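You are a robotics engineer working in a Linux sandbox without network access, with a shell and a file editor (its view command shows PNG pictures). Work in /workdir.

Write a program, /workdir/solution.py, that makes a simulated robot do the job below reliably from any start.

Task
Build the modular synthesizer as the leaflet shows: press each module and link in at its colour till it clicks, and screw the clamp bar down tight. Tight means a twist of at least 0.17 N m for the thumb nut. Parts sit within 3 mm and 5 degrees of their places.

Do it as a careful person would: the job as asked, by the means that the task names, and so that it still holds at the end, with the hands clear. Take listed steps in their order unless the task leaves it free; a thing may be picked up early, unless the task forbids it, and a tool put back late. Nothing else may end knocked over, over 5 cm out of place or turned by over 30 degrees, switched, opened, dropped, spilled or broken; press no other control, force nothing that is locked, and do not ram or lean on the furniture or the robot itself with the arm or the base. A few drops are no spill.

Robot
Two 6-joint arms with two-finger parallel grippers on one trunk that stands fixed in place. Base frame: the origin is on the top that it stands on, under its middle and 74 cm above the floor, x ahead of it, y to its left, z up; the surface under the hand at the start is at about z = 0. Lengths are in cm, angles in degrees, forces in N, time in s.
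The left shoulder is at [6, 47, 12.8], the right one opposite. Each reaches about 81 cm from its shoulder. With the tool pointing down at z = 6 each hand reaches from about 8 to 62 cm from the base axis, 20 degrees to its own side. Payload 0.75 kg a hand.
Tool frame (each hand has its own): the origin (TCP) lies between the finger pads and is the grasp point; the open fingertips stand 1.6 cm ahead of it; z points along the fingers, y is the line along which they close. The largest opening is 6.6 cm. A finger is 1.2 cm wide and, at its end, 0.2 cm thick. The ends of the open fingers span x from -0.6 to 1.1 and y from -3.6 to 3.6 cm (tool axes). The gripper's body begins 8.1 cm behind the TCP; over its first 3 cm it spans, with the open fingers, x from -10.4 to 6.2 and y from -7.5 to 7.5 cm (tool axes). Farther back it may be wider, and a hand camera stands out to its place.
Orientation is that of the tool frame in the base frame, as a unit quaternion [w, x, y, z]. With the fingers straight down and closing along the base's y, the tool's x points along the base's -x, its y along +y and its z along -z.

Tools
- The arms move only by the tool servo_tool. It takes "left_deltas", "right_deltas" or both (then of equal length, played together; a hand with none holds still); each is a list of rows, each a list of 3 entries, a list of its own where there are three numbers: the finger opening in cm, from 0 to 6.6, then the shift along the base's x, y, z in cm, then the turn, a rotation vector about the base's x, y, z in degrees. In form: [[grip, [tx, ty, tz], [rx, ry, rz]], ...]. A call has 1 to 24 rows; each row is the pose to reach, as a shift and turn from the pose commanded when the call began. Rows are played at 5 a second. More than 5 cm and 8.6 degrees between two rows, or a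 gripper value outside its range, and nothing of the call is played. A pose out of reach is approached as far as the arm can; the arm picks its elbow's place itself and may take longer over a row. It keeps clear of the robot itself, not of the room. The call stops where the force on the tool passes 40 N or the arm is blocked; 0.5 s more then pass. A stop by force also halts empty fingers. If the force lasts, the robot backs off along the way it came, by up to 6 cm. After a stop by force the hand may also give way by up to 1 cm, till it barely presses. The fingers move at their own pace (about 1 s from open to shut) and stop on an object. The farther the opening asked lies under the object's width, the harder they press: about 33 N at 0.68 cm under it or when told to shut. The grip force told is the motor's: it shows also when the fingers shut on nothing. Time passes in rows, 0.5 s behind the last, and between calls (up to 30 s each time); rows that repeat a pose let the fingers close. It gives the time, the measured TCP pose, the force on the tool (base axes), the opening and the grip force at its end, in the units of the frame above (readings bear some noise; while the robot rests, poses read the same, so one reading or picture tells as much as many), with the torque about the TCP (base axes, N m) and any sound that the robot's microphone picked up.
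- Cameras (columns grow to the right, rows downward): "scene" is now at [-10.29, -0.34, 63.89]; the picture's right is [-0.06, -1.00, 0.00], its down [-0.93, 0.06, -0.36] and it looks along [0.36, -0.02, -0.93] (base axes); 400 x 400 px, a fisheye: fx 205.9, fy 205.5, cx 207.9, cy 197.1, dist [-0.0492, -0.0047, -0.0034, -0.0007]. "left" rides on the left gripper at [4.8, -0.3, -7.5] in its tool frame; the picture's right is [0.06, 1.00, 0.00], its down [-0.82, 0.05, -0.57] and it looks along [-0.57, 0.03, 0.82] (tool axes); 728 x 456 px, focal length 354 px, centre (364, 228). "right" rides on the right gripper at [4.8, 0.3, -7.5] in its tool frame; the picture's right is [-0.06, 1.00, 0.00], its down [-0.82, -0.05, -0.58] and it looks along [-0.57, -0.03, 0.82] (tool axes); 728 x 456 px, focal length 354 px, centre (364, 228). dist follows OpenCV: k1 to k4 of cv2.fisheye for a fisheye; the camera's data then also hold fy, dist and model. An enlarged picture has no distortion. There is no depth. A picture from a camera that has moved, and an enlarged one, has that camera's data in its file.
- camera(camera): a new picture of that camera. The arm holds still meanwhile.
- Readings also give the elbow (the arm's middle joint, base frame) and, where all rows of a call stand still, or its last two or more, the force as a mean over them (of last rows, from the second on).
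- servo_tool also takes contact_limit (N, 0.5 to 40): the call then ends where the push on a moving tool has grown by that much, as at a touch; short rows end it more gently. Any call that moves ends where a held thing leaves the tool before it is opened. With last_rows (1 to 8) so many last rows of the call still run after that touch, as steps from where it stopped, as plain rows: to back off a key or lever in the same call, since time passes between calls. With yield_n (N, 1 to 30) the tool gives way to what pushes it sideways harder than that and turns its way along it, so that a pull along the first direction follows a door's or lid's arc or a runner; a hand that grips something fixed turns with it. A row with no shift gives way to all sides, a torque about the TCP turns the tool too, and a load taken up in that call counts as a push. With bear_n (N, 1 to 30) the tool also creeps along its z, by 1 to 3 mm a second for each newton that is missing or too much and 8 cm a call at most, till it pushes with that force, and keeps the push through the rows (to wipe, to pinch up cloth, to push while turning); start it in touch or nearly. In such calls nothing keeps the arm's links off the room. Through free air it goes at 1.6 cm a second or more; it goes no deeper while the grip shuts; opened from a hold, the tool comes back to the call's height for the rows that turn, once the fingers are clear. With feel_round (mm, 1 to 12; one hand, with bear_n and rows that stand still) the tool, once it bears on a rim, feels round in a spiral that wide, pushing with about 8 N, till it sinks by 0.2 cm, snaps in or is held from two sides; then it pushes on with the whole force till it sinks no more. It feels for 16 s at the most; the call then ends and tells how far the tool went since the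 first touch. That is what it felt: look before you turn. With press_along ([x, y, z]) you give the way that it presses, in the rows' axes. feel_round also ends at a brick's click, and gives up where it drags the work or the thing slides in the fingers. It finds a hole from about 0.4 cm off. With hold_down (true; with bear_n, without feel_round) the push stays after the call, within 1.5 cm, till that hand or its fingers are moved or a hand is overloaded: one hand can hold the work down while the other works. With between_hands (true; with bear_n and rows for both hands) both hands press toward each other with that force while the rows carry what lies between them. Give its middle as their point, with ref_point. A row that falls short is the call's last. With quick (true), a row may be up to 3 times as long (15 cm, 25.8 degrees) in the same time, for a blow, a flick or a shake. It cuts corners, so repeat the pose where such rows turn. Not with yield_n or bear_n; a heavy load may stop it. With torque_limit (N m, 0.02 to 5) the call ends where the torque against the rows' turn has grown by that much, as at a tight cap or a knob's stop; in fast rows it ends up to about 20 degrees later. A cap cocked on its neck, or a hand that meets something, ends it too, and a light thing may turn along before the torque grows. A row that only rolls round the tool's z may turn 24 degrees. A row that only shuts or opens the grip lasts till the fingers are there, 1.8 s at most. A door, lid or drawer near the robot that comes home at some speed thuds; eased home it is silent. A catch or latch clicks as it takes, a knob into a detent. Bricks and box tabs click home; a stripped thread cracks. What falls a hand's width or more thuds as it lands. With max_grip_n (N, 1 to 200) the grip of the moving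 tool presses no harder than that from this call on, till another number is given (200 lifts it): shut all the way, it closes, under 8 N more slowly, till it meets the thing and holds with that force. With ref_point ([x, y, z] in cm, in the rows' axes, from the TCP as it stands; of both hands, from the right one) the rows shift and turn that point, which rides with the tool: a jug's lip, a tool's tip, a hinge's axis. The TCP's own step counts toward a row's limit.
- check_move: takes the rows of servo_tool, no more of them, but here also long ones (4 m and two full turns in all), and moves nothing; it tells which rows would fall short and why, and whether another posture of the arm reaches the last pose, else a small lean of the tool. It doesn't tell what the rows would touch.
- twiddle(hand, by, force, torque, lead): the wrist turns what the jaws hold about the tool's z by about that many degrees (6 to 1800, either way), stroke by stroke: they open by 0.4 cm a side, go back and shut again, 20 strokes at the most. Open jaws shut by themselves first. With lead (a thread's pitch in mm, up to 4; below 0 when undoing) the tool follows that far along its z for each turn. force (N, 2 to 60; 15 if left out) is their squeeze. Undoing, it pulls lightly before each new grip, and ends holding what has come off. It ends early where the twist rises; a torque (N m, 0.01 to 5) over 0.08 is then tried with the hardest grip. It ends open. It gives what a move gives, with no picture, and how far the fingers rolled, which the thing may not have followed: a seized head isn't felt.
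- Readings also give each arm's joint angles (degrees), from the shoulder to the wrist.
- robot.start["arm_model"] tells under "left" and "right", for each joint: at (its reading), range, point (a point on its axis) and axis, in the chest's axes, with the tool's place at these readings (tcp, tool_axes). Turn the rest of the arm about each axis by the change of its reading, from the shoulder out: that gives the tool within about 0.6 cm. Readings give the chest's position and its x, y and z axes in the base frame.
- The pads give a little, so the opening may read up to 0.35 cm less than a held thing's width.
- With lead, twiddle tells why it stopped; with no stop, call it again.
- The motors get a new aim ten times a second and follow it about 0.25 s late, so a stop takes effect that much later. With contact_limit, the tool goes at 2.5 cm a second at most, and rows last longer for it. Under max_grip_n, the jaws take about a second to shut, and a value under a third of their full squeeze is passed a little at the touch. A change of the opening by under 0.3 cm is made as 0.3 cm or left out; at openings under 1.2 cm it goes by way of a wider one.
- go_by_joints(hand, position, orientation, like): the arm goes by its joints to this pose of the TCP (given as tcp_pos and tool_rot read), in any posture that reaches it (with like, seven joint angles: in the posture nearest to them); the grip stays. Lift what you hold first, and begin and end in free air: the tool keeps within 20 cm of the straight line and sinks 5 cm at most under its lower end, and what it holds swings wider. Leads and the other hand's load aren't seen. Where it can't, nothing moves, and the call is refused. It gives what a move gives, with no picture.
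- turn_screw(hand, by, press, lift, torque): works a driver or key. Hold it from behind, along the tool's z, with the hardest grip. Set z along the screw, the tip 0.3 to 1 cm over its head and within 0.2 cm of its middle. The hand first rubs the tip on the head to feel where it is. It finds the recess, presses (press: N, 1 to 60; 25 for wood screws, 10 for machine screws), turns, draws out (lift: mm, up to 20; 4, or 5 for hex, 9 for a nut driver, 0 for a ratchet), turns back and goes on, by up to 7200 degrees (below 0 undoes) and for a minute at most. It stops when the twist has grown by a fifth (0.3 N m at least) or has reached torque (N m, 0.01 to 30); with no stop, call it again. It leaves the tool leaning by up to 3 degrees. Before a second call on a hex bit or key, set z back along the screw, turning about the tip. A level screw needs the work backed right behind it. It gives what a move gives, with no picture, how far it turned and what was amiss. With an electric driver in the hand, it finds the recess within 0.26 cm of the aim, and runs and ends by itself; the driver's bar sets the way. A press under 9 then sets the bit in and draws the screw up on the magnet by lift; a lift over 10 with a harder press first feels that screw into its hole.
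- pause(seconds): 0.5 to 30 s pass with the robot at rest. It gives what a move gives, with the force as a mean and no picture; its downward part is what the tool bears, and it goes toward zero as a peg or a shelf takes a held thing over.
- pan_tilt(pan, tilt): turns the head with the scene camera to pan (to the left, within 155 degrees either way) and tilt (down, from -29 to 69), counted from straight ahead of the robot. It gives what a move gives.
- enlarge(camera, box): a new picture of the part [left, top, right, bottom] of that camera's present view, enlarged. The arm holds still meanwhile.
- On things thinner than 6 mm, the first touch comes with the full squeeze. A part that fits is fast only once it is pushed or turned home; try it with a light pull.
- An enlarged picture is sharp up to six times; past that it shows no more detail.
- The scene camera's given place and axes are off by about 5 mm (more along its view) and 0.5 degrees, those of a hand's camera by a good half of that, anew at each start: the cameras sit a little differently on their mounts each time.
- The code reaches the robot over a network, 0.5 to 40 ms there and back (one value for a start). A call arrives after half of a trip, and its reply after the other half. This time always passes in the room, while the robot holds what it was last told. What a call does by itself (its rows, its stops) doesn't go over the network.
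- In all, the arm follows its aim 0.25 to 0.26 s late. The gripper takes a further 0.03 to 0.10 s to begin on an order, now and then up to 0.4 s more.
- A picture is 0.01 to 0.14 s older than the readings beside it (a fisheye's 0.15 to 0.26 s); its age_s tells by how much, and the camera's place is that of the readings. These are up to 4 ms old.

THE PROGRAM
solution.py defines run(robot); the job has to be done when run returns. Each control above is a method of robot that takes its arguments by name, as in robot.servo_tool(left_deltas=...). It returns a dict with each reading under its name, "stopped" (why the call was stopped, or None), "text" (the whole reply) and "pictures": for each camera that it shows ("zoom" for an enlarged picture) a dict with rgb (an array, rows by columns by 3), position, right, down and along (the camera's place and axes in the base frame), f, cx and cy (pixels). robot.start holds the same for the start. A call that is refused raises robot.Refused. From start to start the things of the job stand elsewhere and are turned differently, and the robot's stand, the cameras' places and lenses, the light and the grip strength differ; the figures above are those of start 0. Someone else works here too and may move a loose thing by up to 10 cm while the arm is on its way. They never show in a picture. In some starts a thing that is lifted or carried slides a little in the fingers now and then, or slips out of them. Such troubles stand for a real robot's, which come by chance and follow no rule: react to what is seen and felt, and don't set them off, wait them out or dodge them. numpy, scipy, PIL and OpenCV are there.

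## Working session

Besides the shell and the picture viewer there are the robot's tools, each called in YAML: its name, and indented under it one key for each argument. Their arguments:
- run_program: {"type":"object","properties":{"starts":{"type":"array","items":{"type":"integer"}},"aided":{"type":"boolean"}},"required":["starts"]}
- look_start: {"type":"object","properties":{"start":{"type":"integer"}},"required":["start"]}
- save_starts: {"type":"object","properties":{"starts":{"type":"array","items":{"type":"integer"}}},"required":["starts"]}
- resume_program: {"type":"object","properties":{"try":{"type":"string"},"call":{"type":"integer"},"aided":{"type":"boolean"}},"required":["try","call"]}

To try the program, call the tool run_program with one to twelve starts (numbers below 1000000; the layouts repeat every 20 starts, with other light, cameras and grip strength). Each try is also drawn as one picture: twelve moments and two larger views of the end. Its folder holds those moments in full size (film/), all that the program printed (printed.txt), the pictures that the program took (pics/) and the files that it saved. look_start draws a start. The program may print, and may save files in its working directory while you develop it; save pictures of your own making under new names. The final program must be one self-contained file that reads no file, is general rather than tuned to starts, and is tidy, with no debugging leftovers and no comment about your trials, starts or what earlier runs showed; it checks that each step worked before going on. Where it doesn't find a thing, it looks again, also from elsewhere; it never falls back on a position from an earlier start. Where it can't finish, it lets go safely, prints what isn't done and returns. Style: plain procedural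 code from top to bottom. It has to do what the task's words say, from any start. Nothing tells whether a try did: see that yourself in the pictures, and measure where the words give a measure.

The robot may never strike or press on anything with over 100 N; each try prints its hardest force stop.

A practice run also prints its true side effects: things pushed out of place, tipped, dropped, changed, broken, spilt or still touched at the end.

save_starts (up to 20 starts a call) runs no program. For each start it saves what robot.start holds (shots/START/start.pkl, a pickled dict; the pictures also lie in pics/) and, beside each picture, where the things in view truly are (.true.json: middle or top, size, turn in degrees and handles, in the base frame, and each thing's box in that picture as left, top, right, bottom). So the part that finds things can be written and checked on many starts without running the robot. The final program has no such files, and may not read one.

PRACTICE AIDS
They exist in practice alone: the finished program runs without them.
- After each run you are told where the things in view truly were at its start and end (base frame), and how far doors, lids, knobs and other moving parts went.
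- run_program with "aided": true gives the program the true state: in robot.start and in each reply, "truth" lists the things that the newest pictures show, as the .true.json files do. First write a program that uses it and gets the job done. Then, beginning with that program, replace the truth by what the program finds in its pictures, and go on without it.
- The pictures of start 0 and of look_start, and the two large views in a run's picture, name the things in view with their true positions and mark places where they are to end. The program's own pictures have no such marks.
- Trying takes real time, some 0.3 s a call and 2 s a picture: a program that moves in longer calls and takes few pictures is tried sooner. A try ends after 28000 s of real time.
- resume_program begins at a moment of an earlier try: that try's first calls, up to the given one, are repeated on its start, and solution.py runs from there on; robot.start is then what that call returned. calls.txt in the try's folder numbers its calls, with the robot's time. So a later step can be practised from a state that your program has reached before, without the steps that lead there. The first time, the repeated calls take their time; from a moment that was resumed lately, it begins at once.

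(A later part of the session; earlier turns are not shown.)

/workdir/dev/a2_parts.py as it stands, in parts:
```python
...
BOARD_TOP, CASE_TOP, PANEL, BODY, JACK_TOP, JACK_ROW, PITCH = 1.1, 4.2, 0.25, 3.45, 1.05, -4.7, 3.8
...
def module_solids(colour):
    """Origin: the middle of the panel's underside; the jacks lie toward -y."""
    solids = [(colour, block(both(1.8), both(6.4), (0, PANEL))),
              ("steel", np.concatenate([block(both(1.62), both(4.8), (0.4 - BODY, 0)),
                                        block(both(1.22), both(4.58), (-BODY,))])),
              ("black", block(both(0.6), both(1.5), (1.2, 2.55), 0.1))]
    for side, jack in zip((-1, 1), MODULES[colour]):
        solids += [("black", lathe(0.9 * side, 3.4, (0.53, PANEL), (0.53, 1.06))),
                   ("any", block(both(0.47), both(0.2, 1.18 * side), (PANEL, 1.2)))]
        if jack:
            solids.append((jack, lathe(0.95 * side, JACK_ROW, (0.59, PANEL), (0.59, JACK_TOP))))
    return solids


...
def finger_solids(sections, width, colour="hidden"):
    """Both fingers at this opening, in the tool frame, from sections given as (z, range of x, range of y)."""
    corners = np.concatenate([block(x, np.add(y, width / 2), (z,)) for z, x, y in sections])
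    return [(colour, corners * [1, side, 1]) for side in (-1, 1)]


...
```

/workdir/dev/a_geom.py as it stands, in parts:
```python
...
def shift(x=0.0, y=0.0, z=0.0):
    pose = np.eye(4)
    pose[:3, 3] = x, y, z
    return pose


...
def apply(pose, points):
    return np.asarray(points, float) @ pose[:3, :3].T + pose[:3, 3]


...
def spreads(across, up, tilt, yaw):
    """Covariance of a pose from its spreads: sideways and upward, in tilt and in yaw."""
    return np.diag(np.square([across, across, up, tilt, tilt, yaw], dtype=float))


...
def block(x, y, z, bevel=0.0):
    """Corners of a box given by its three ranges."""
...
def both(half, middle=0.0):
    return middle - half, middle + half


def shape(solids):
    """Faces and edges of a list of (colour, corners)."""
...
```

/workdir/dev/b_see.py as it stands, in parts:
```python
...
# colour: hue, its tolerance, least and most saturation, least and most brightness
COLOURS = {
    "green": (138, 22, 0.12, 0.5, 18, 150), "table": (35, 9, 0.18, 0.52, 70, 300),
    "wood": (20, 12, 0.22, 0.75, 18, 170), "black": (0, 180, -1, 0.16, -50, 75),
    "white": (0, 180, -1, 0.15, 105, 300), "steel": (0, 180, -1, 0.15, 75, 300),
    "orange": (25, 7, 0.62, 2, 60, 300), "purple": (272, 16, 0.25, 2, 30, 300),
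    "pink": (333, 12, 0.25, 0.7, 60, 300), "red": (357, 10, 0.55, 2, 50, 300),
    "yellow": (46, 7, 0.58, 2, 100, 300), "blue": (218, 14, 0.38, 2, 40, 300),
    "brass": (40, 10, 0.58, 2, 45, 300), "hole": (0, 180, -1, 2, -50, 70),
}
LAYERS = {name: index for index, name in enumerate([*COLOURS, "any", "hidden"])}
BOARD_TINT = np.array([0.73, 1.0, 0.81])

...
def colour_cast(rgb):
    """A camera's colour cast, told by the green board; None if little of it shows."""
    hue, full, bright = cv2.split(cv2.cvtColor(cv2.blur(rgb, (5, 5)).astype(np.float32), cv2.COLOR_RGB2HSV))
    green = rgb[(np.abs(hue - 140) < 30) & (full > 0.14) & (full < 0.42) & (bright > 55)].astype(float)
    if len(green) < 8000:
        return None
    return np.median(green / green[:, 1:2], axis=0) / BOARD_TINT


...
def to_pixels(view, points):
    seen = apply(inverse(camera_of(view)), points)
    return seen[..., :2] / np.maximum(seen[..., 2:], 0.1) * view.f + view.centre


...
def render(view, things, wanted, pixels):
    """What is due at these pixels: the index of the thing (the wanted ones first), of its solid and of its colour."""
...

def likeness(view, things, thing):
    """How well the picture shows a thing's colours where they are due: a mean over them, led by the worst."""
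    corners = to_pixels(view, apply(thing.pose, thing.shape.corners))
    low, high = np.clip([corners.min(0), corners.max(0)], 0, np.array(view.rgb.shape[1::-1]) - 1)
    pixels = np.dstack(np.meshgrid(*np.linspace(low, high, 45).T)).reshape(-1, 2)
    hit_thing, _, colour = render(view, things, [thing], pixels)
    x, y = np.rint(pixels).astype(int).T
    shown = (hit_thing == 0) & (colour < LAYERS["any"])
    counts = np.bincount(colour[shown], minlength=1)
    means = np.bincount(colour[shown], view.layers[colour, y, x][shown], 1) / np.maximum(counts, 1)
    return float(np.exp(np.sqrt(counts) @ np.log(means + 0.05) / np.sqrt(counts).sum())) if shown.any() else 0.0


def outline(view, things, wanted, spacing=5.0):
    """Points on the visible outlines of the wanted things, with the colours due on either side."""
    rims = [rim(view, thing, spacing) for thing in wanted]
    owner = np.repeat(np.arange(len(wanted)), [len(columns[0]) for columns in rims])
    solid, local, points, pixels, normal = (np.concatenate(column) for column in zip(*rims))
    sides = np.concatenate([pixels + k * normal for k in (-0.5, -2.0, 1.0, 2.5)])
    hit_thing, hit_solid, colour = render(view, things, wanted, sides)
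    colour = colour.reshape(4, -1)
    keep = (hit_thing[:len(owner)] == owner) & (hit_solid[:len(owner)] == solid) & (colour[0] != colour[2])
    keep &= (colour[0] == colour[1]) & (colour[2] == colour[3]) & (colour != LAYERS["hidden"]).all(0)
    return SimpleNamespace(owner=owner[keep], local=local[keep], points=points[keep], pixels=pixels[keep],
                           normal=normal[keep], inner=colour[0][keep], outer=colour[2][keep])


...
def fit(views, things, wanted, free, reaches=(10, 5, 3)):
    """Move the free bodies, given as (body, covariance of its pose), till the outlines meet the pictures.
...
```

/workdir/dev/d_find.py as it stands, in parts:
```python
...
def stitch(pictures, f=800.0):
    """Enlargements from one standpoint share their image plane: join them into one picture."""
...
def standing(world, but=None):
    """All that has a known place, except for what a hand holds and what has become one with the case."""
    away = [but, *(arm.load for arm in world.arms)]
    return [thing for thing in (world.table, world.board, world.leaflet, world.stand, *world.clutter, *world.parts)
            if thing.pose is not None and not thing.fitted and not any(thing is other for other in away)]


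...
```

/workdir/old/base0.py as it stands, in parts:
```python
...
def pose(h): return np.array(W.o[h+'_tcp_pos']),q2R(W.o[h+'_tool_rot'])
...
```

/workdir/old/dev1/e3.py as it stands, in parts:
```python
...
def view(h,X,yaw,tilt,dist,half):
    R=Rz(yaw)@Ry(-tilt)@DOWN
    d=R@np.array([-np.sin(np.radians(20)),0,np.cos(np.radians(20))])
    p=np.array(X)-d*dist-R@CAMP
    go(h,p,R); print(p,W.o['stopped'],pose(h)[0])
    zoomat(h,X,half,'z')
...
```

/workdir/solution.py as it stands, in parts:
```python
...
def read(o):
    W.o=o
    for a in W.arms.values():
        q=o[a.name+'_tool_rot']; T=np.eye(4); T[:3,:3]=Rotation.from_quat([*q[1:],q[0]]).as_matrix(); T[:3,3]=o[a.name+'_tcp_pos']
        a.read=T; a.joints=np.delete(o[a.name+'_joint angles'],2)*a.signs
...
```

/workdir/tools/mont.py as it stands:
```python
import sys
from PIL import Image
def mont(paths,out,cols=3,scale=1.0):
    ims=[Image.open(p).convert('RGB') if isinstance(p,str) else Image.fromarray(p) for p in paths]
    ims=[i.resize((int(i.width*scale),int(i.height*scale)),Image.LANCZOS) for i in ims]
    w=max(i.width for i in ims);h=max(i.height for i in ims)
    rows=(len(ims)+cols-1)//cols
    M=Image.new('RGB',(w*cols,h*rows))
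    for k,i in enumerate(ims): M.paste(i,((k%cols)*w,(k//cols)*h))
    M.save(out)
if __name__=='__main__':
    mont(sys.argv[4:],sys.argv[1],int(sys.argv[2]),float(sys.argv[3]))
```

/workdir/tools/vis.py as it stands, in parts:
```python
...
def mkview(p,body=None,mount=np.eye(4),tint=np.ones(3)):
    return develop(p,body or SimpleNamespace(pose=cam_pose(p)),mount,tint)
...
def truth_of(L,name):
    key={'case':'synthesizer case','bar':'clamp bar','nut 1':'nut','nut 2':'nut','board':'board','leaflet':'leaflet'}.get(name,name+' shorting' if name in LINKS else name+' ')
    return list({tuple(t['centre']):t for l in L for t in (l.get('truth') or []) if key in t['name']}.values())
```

```bash
cd /workdir; python3 - <<'E'
p='dev/b_see.py'; s=open(p).read()
s=s.replace('''    hue, full, bright = cv2.split(cv2.cvtColor(cv2.blur(rgb, (5, 5)).astype(np.float32), cv2.COLOR_RGB2HSV))
    green = rgb[(np.abs(hue - 140) < 30) & (full > 0.14) & (full < 0.42) & (bright > 55)].astype(float)''','''    rgb = cv2.blur(rgb.astype(np.float32), (5, 5))
    hue, full, bright = cv2.split(cv2.cvtColor(rgb, cv2.COLOR_RGB2HSV))
    green = rgb[(np.abs(hue - 140) < 30) & (full > 0.14) & (full < 0.42) & (bright > 45)]''')
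open(p,'w').write(s)
E
python3 /tmp/t.py 14 16 & python3 /tmp/t.py 19; wait
cat > /tmp/col.py <<'E'
exec(open('tools/vis.py').read())
cal=pickle.load(open('/tmp/cal.pkl','rb'))
S={}
def collect(tag,v,tint,things):
    H,Wd=v.rgb.shape[:2]; px=np.dstack(np.meshgrid(np.arange(3,Wd-3,3),np.arange(3,H-3,3))); shp=px.shape[:2]; px=px.reshape(-1,2)
    ht,hs,c=render(v,things,things,px.astype(float)); key=(ht*100+hs).reshape(shp).astype(np.float32)
    k=np.ones((3,3),np.uint8); ok=(cv2.erode(key,k)==cv2.dilate(key,k)).ravel()&(c<LAYERS['any'])
    hsv=cv2.cvtColor(v.rgb/tint.astype(np.float32),cv2.COLOR_RGB2HSV)[px[:,1],px[:,0]]; hsv[:,1]*=hsv[:,2]/(hsv[:,2]+8)
    for t in np.unique(ht[ok]):
        for cc in np.unique(c[ok&(ht==t)]):
            x=hsv[ok&(ht==t)&(c==cc)]
            if len(x)>=6: S.setdefault((list(LAYERS)[cc],things[t].kind),[]).append(x[np.random.randint(len(x),size=40)])
for s in ('0','2','6','11','12','14','16','19'):
    L=pickle.load(open(f'runs/007_start{s}/log.pkl','rb')); w,body=pickle.load(open(f'/tmp/w_{s}.pkl','rb'))
    p=stitch([l['pic'] for l in L if l['tag']=='tile']); tint=colour_cast(p['rgb']); th=standing(w)
    for l in L:
        if l.get('cam')=='scene' and l['tag']!='fish': collect('s',mkview(l['pic'],body,tint=tint),tint,th)
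    for h in ('left','right'):
        ls=[l for l in L if l['tag']=='cal' and l['cam']==h]
        tint=np.median([c for c in (colour_cast(l['pic']['rgb']) for l in ls) if c is not None],0)
        for l,o in list(zip(ls,cal[s,h]))[::2]:
            off=np.r_[w.board.pose[:2,3]-truth_of(L,'board')[0]['centre'][:2],0]
            b=SimpleNamespace(pose=shift(*off)@o['true']); v=mkview(l['pic'],b,o['mount'],tint); v.riders=[(shape(finger_solids(FINGER_SHADE,6.6)+[('hidden',block((-4,4),(3,9),(-6,-2))),('hidden',block((-4,4),(-9,-3),(-6,-2)))]),np.eye(4))]
            want=[t for t in th if t.kind in('board','case','module','bar')]
            fit([v],th,want,[(b,spreads(.5,.3,1,1))],(8,4)); collect('h',v,tint,th)
for k in sorted(S):
    x=np.concatenate(S[k]); m=COLOURS[k[0]][0]; x[:,0]=(x[:,0]-m+180)%360-180+m; q=np.percentile(x,[5,20,50,80,95],axis=0)
    print(f"{k[0]:7}{k[1]:8}{len(S[k]):4} h",q[:,0].round().astype(int),'s',q[:,1].round(2),'v',q[:,2].round().astype(int))
E
python3 /tmp/col.py
```

```text
19 True [ 0.66 -0.26] m0.73 leaf [-0.35  0.25] | case:0.2/-1.2 t0 m0.71 l0.93 | bar:0.2/0.1 t1 m0.96 l0.93 | orange:0.2/-0.1 t0 m0.75 l0.71 | purple:0.1/0.1 t-1 m0.53 l0.79 | pink:0.1/0.1 t2 m0.71 l0.55 | white:0.3/-0.0 t1 m0.64 l0.55 | blue:0.3/0.0 t4 m0.69 l0.67 | yellow:0.2/0.2 t1 m0.96 l1.00 | red:0.2/0.1 t-2 m0.69 l0.51 | nut 1:0.1/0.1 t2 m1.00 l1.03 | nut 2:0.1/0.2 t2 m1.00 l1.02 1 19.1
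14 True [0.28 0.25] m0.70 leaf [-0.05  0.16] | case:0.1/-1.2 t0 m0.76 l0.92 | bar:0.1/0.2 t1 m0.99 l0.95 | orange:0.2/0.0 t0 m0.71 l0.65 | purple:0.2/-0.1 t1 m0.67 l0.45 | pink:0.1/0.1 t2 m0.72 l0.91 | white:0.2/-0.0 t0 m0.63 l0.53 | blue:0.0/0.0 t0 m0.76 l0.61 | yellow:0.1/0.2 t2 m0.96 l1.01 | red:0.3/0.0 t-4 m0.75 l0.79 | nut 1:0.0/0.2 t2 m1.00 l1.03 | nut 2:0.0/0.1 t0 m0.68 l0.95 1 22.2
16 True [-0.34  0.5 ] m0.69 leaf [-0.75 -0.07] | case:0.1/-1.2 t0 m0.69 l0.90 | bar:0.3/0.1 t1 m0.91 l0.90 | orange:0.4/0.0 t2 m0.54 l0.81 | purple:0.2/0.0 t1 m0.71 l0.51 | pink:0.4/0.0 t1 m0.61 l0.89 | white:0.3/0.0 t1 m0.66 l0.67 | blue:0.6/0.1 t3 m0.88 l0.63 | yellow:0.3/0.5 t-6 m0.92 l1.02 | red:0.1/0.1 t-1 m0.74 l0.89 | nut 1:0.1/0.5 t26 m0.77 l0.94 | nut 2:0.3/0.1 t2 m0.96 l0.99 1 23.3
black  case     133 h [-152  -60    5   55  152] s [0.02 0.04 0.06 0.1  0.14] v [ 7 13 24 48 72]
black  module   215 h [-99 -37  -5  19  72] s [0.02 0.04 0.08 0.17 0.34] v [16 25 40 56 78]
blue   link      39 h [219 221 222 223 224] s [0.5  0.59 0.62 0.63 0.65] v [ 92 129 150 162 204]
blue   module    47 h [219 221 222 226 232] s [0.5  0.56 0.62 0.69 0.73] v [ 62  79 106 145 181]
brass  case      70 h [38 38 39 41 42] s [0.66 0.68 0.71 0.73 0.74] v [39 52 63 83 96]
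brass  nut      108 h [34 36 38 39 43] s [0.62 0.67 0.69 0.73 0.78] v [ 78  87 110 139 191]
green  board    213 h [112 129 138 143 150] s [0.18 0.21 0.24 0.26 0.28] v [ 31  49  66  81 101]
green  case     115 h [116 126 130 133 137] s [0.26 0.38 0.48 0.53 0.57] v [15 22 35 46 60]
hole   bar        6 h [134 138 149 159 172] s [0.16 0.18 0.2  0.22 0.23] v [29 36 43 52 62]
orange case      93 h [20 21 22 24 26] s [0.63 0.69 0.74 0.78 0.83] v [141 178 206 233 246]
orange module    46 h [20 22 23 25 26] s [0.6  0.73 0.78 0.81 0.83] v [ 51  72  98 142 173]
pink   case      79 h [333 334 336 340 342] s [0.4  0.44 0.47 0.5  0.52] v [150 167 186 215 242]
pink   module    87 h [332 337 340 342 343] s [0.42 0.47 0.51 0.52 0.54] v [ 62  89 150 187 222]
purple case      87 h [265 267 269 272 276] s [0.41 0.47 0.5  0.55 0.58] v [104 120 137 154 170]
purple module    92 h [267 272 274 277 290] s [0.18 0.36 0.5  0.54 0.56] v [ 41  62 111 141 174]
red    link      57 h [357 358 359 360 362] s [0.58 0.67 0.7  0.73 0.75] v [109 136 166 180 217]
red    module    38 h [352 357 359 360 361] s [0.63 0.69 0.75 0.8  0.84] v [ 68  94 122 154 183]
steel  bar       84 h [-97 -42 -14  16  55] s [0.02 0.03 0.04 0.06 0.12] v [ 77 110 140 162 204]
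steel  case      43 h [-111  -41    4   22   30] s [0.02 0.04 0.07 0.1  0.13] v [ 64  85 138 198 231]
steel  module   235 h [-119  -25   93  144  158] s [0.03 0.04 0.11 0.2  0.26] v [ 27  34  57 110 174]
table  board     63 h [28 29 30 31 32] s [0.37 0.4  0.43 0.46 0.5 ] v [ 72  89 107 128 149]
table  table    201 h [27 31 33 34 36] s [0.25 0.32 0.36 0.39 0.43] v [ 97 142 171 202 229]
white  board     63 h [22 29 34 43 58] s [0.05 0.1  0.14 0.17 0.21] v [ 41  61  90 138 184]
white  case      86 h [ 1 18 26 35 46] s [0.01 0.03 0.06 0.09 0.11] v [156 176 195 224 249]
white  leaflet  133 h [-15  19  27  32  37] s [0.07 0.13 0.17 0.28 0.49] v [ 51  94 144 180 210]
white  module    45 h [20 22 26 30 34] s [0.04 0.09 0.11 0.13 0.16] v [121 149 180 211 239]
wood   case     155 h [17 19 21 23 27] s [0.26 0.34 0.41 0.49 0.53] v [ 25  56  82 100 120]
yellow link      72 h [42 43 44 45 48] s [0.67 0.73 0.77 0.79 0.85] v [124 146 190 214 244]
yellow module    48 h [40 42 43 44 47] s [0.64 0.72 0.77 0.86 0.91] v [ 86 119 161 203 231]
```

```bash
cd /workdir; python3 - <<'E'
p='dev/b_see.py'; s=open(p).read()
i=s.index('COLOURS = {'); j=s.index('LAYERS = ')
s=s[:i]+'''COLOURS = {
    "green": (136, 18, 0.17, 0.6, 22, 150), "table": (33, 4, 0.26, 0.5, 80, 300),
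    "wood": (20, 5, 0.25, 0.58, 20, 125), "black": (0, 180, -1, 0.16, -50, 65),
    "white": (0, 180, -1, 0.17, 90, 300), "steel": (0, 180, -1, 0.14, 70, 300),
    "tin": (0, 180, -1, 0.15, 30, 300), "hole": (0, 180, -1, 2, -50, 65),
    "orange": (23, 5, 0.6, 2, 45, 300), "purple": (273, 14, 0.25, 2, 30, 300),
    "pink": (337, 10, 0.3, 0.62, 50, 300), "red": (358, 7, 0.55, 2, 50, 300),
    "yellow": (45, 5, 0.6, 2, 85, 300), "blue": (222, 12, 0.4, 2, 40, 300),
    "brass": (39, 7, 0.56, 2, 40, 300),
}
'''+s[j:]
i=s.index('def likeness'); j=s.index('def outline')
s=s[:i]+'''def likeness(view, things, thing):
    """How well the picture shows a thing's colours where they are due, its first colour above all."""
    corners = to_pixels(view, apply(thing.pose, thing.shape.corners))
    low, high = np.clip([corners.min(0), corners.max(0)], 0, np.array(view.rgb.shape[1::-1]) - 1)
    pixels = np.dstack(np.meshgrid(*np.linspace(low, high, 45).T)).reshape(-1, 2)
    hit_thing, _, colour = render(view, things, [thing], pixels)
    x, y = np.rint(pixels).astype(int).T
    like, shown = view.layers[colour, y, x], (hit_thing == 0) & (colour < LAYERS["any"])
    own = shown & (colour == LAYERS[thing.shape.colours[0]])
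    return float(np.sqrt(like[shown].mean() * like[own].mean())) if own.any() else 0.0


'''+s[j:]
open(p,'w').write(s)
p='dev/a2_parts.py'; s=open(p).read()
s=s.replace('''("steel", np.concatenate([block(both(1.62), both(4.8), (0.4 - BODY, 0)),
                                        block''','''("tin", np.concatenate([block(both(1.62), both(4.8), (0.4 - BODY, 0)),
                                      block''')
open(p,'w').write(s)
E
(python3 /tmp/t.py 0 2 6 11 & python3 /tmp/t.py 12 14 16 19; wait); python3 tools/mont.py view/a.png 1 1 /tmp/o_0.png /tmp/o_12.png
```

```text
12 True [ 0.   -0.12] m0.72 leaf [-0.05  0.1 ] | case:0.2/-1.2 t0 m0.78 l0.83 | bar:0.1/0.1 t3 m0.92 l0.97 | orange:0.2/-0.0 t-0 m0.69 l0.81 | purple:0.1/-0.0 t0 m0.73 l0.87 | pink:0.2/-0.0 t1 m0.65 l0.87 | white NONE | blue:0.1/0.0 t-0 m0.88 l0.94 | yellow:0.2/0.2 t7 m1.00 l0.98 | red:0.1/0.1 t-5 m0.94 l0.91 | nut 1:0.1/0.2 t3 m1.00 l0.98 | nut 2:0.1/0.1 t1 m0.96 l0.94 1 35.5
14 True [0.29 0.24] m0.70 leaf [-0.05 -0.34] | case:0.1/-1.2 t0 m0.80 l0.86 | bar:0.2/0.2 t3 m0.99 l0.93 | orange:0.2/0.0 t0 m0.75 l0.80 | purple:0.2/-0.1 t1 m0.68 l0.82 | pink:0.1/0.1 t2 m0.72 l0.93 | white:0.2/-0.0 t0 m0.64 l0.84 | blue:0.0/0.0 t0 m0.76 l0.97 | yellow:0.1/0.2 t0 m0.96 l0.97 | red:0.7/0.1 t5 m0.79 l0.88 | nut 1:0.0/0.2 t2 m0.96 l0.98 | nut 2:0.0/0.1 t1 m0.79 l0.89 1 17.5
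16 True [-0.33  0.5 ] m0.69 leaf [-0.75 -0.08] | case:0.1/-1.2 t0 m0.72 l0.85 | bar:0.3/0.1 t2 m0.91 l0.88 | orange:0.5/0.0 t4 m0.56 l0.85 | purple:0.2/0.1 t1 m0.73 l0.85 | pink:0.4/0.0 t0 m0.62 l0.93 | white:0.3/0.0 t1 m0.68 l0.89 | blue:0.6/0.1 t3 m0.88 l0.82 | yellow:0.3/0.5 t-4 m0.76 l0.98 | red:0.1/0.1 t-1 m0.74 l0.93 | nut 1:0.1/0.5 t25 m0.73 l0.92 | nut 2:0.2/0.1 t2 m0.96 l0.94 1 21.4
19 True [ 0.67 -0.28] m0.74 leaf [-0.35 -0.  ] | case:0.2/-1.2 t0 m0.72 l0.92 | bar:0.2/0.1 t1 m0.97 l0.92 | orange:0.2/-0.1 t0 m0.73 l0.86 | purple:0.1/0.1 t-1 m0.51 l0.83 | pink:0.1/0.1 t1 m0.72 l0.89 | white:0.2/-0.0 t0 m0.63 l0.86 | blue:0.3/0.0 t3 m0.70 l0.95 | yellow:0.2/0.2 t1 m0.96 l0.96 | red:0.2/0.1 t-2 m0.66 l0.81 | nut 1:0.1/0.1 t2 m1.00 l0.99 | nut 2:0.1/0.2 t2 m1.00 l0.97 1 19.3
0 True [ 0.72 -0.65] m0.68 leaf [-0.69  0.3 ] | case:0.1/-1.2 t0 m0.76 l0.83 | bar:0.2/0.3 t82 m0.91 l0.98 | orange:0.3/-0.0 t0 m0.56 l0.63 | purple:0.3/0.0 t4 m0.55 l0.80 | pink:0.1/0.0 t-1 m0.59 l0.94 | white NONE | blue:0.5/0.1 t-0 m0.76 l0.76 | yellow:0.2/0.2 t2 m0.95 l0.95 | red:0.5/0.0 t-2 m0.86 l0.85 | nut 1:0.2/-0.1 t-2 m1.00 l0.97 | nut 2:0.2/0.3 t-14 m0.62 l0.96 1 51.0
2 True [0.31 0.18] m0.72 leaf [-0.05 -0.09] | case:0.1/-1.2 t0 m0.75 l0.88 | bar:0.2/0.1 t1 m0.95 l0.88 | orange:0.1/0.0 t1 m0.65 l0.85 | purple:0.2/-0.0 t1 m0.69 l0.82 | pink:0.1/0.0 t0 m0.70 l0.88 | white:0.2/-0.0 t1 m0.61 l0.87 | blue:0.3/0.0 t2 m0.69 l0.88 | yellow:0.2/0.1 t-4 m0.70 l0.93 | red:0.2/0.1 t1 m0.73 l0.87 | nut 1:0.0/0.2 t1 m1.00 l0.99 | nut 2:0.0/0.2 t1 m1.00 l0.98 1 17.1
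6 True [0.7 0.7] m0.77 leaf [-0.05  0.07] | case:0.1/-1.2 t0 m0.82 l0.90 | bar:0.1/0.1 t1 m0.98 l0.92 | orange:0.1/0.1 t-1 m0.71 l0.85 | purple:0.1/-0.1 t1 m0.69 l0.81 | pink:0.2/-0.0 t0 m0.58 l0.85 | white NONE | blue:0.2/-0.0 t-0 m0.94 l0.85 | yellow:0.1/0.1 t-1 m0.72 l0.98 | red:0.2/0.0 t-1 m0.88 l0.91 | nut 1:0.1/0.2 t3 m1.00 l0.98 | nut 2:0.1/-0.0 t170 m0.89 l0.86 1 41.8
11 True [-0.17  0.24] m0.69 leaf [-0.05  0.01] | case:0.1/-1.2 t0 m0.77 l0.87 | bar:0.1/0.2 t2 m0.92 l0.87 | orange:0.1/-0.0 t1 m0.71 l0.71 | purple:0.2/-0.0 t1 m0.71 l0.83 | pink:0.1/0.0 t1 m0.71 l0.88 | white:0.2/-0.1 t0 m0.64 l0.85 | blue:0.2/0.1 t3 m0.77 l0.82 | yellow:0.2/0.5 t29 m0.83 l0.97 | red:0.2/-0.2 t-7 m0.86 l0.87 | nut 1:0.0/0.2 t3 m1.00 l0.99 | nut 2:0.2/0.6 t156 m0.61 l0.98 1 15.8
```

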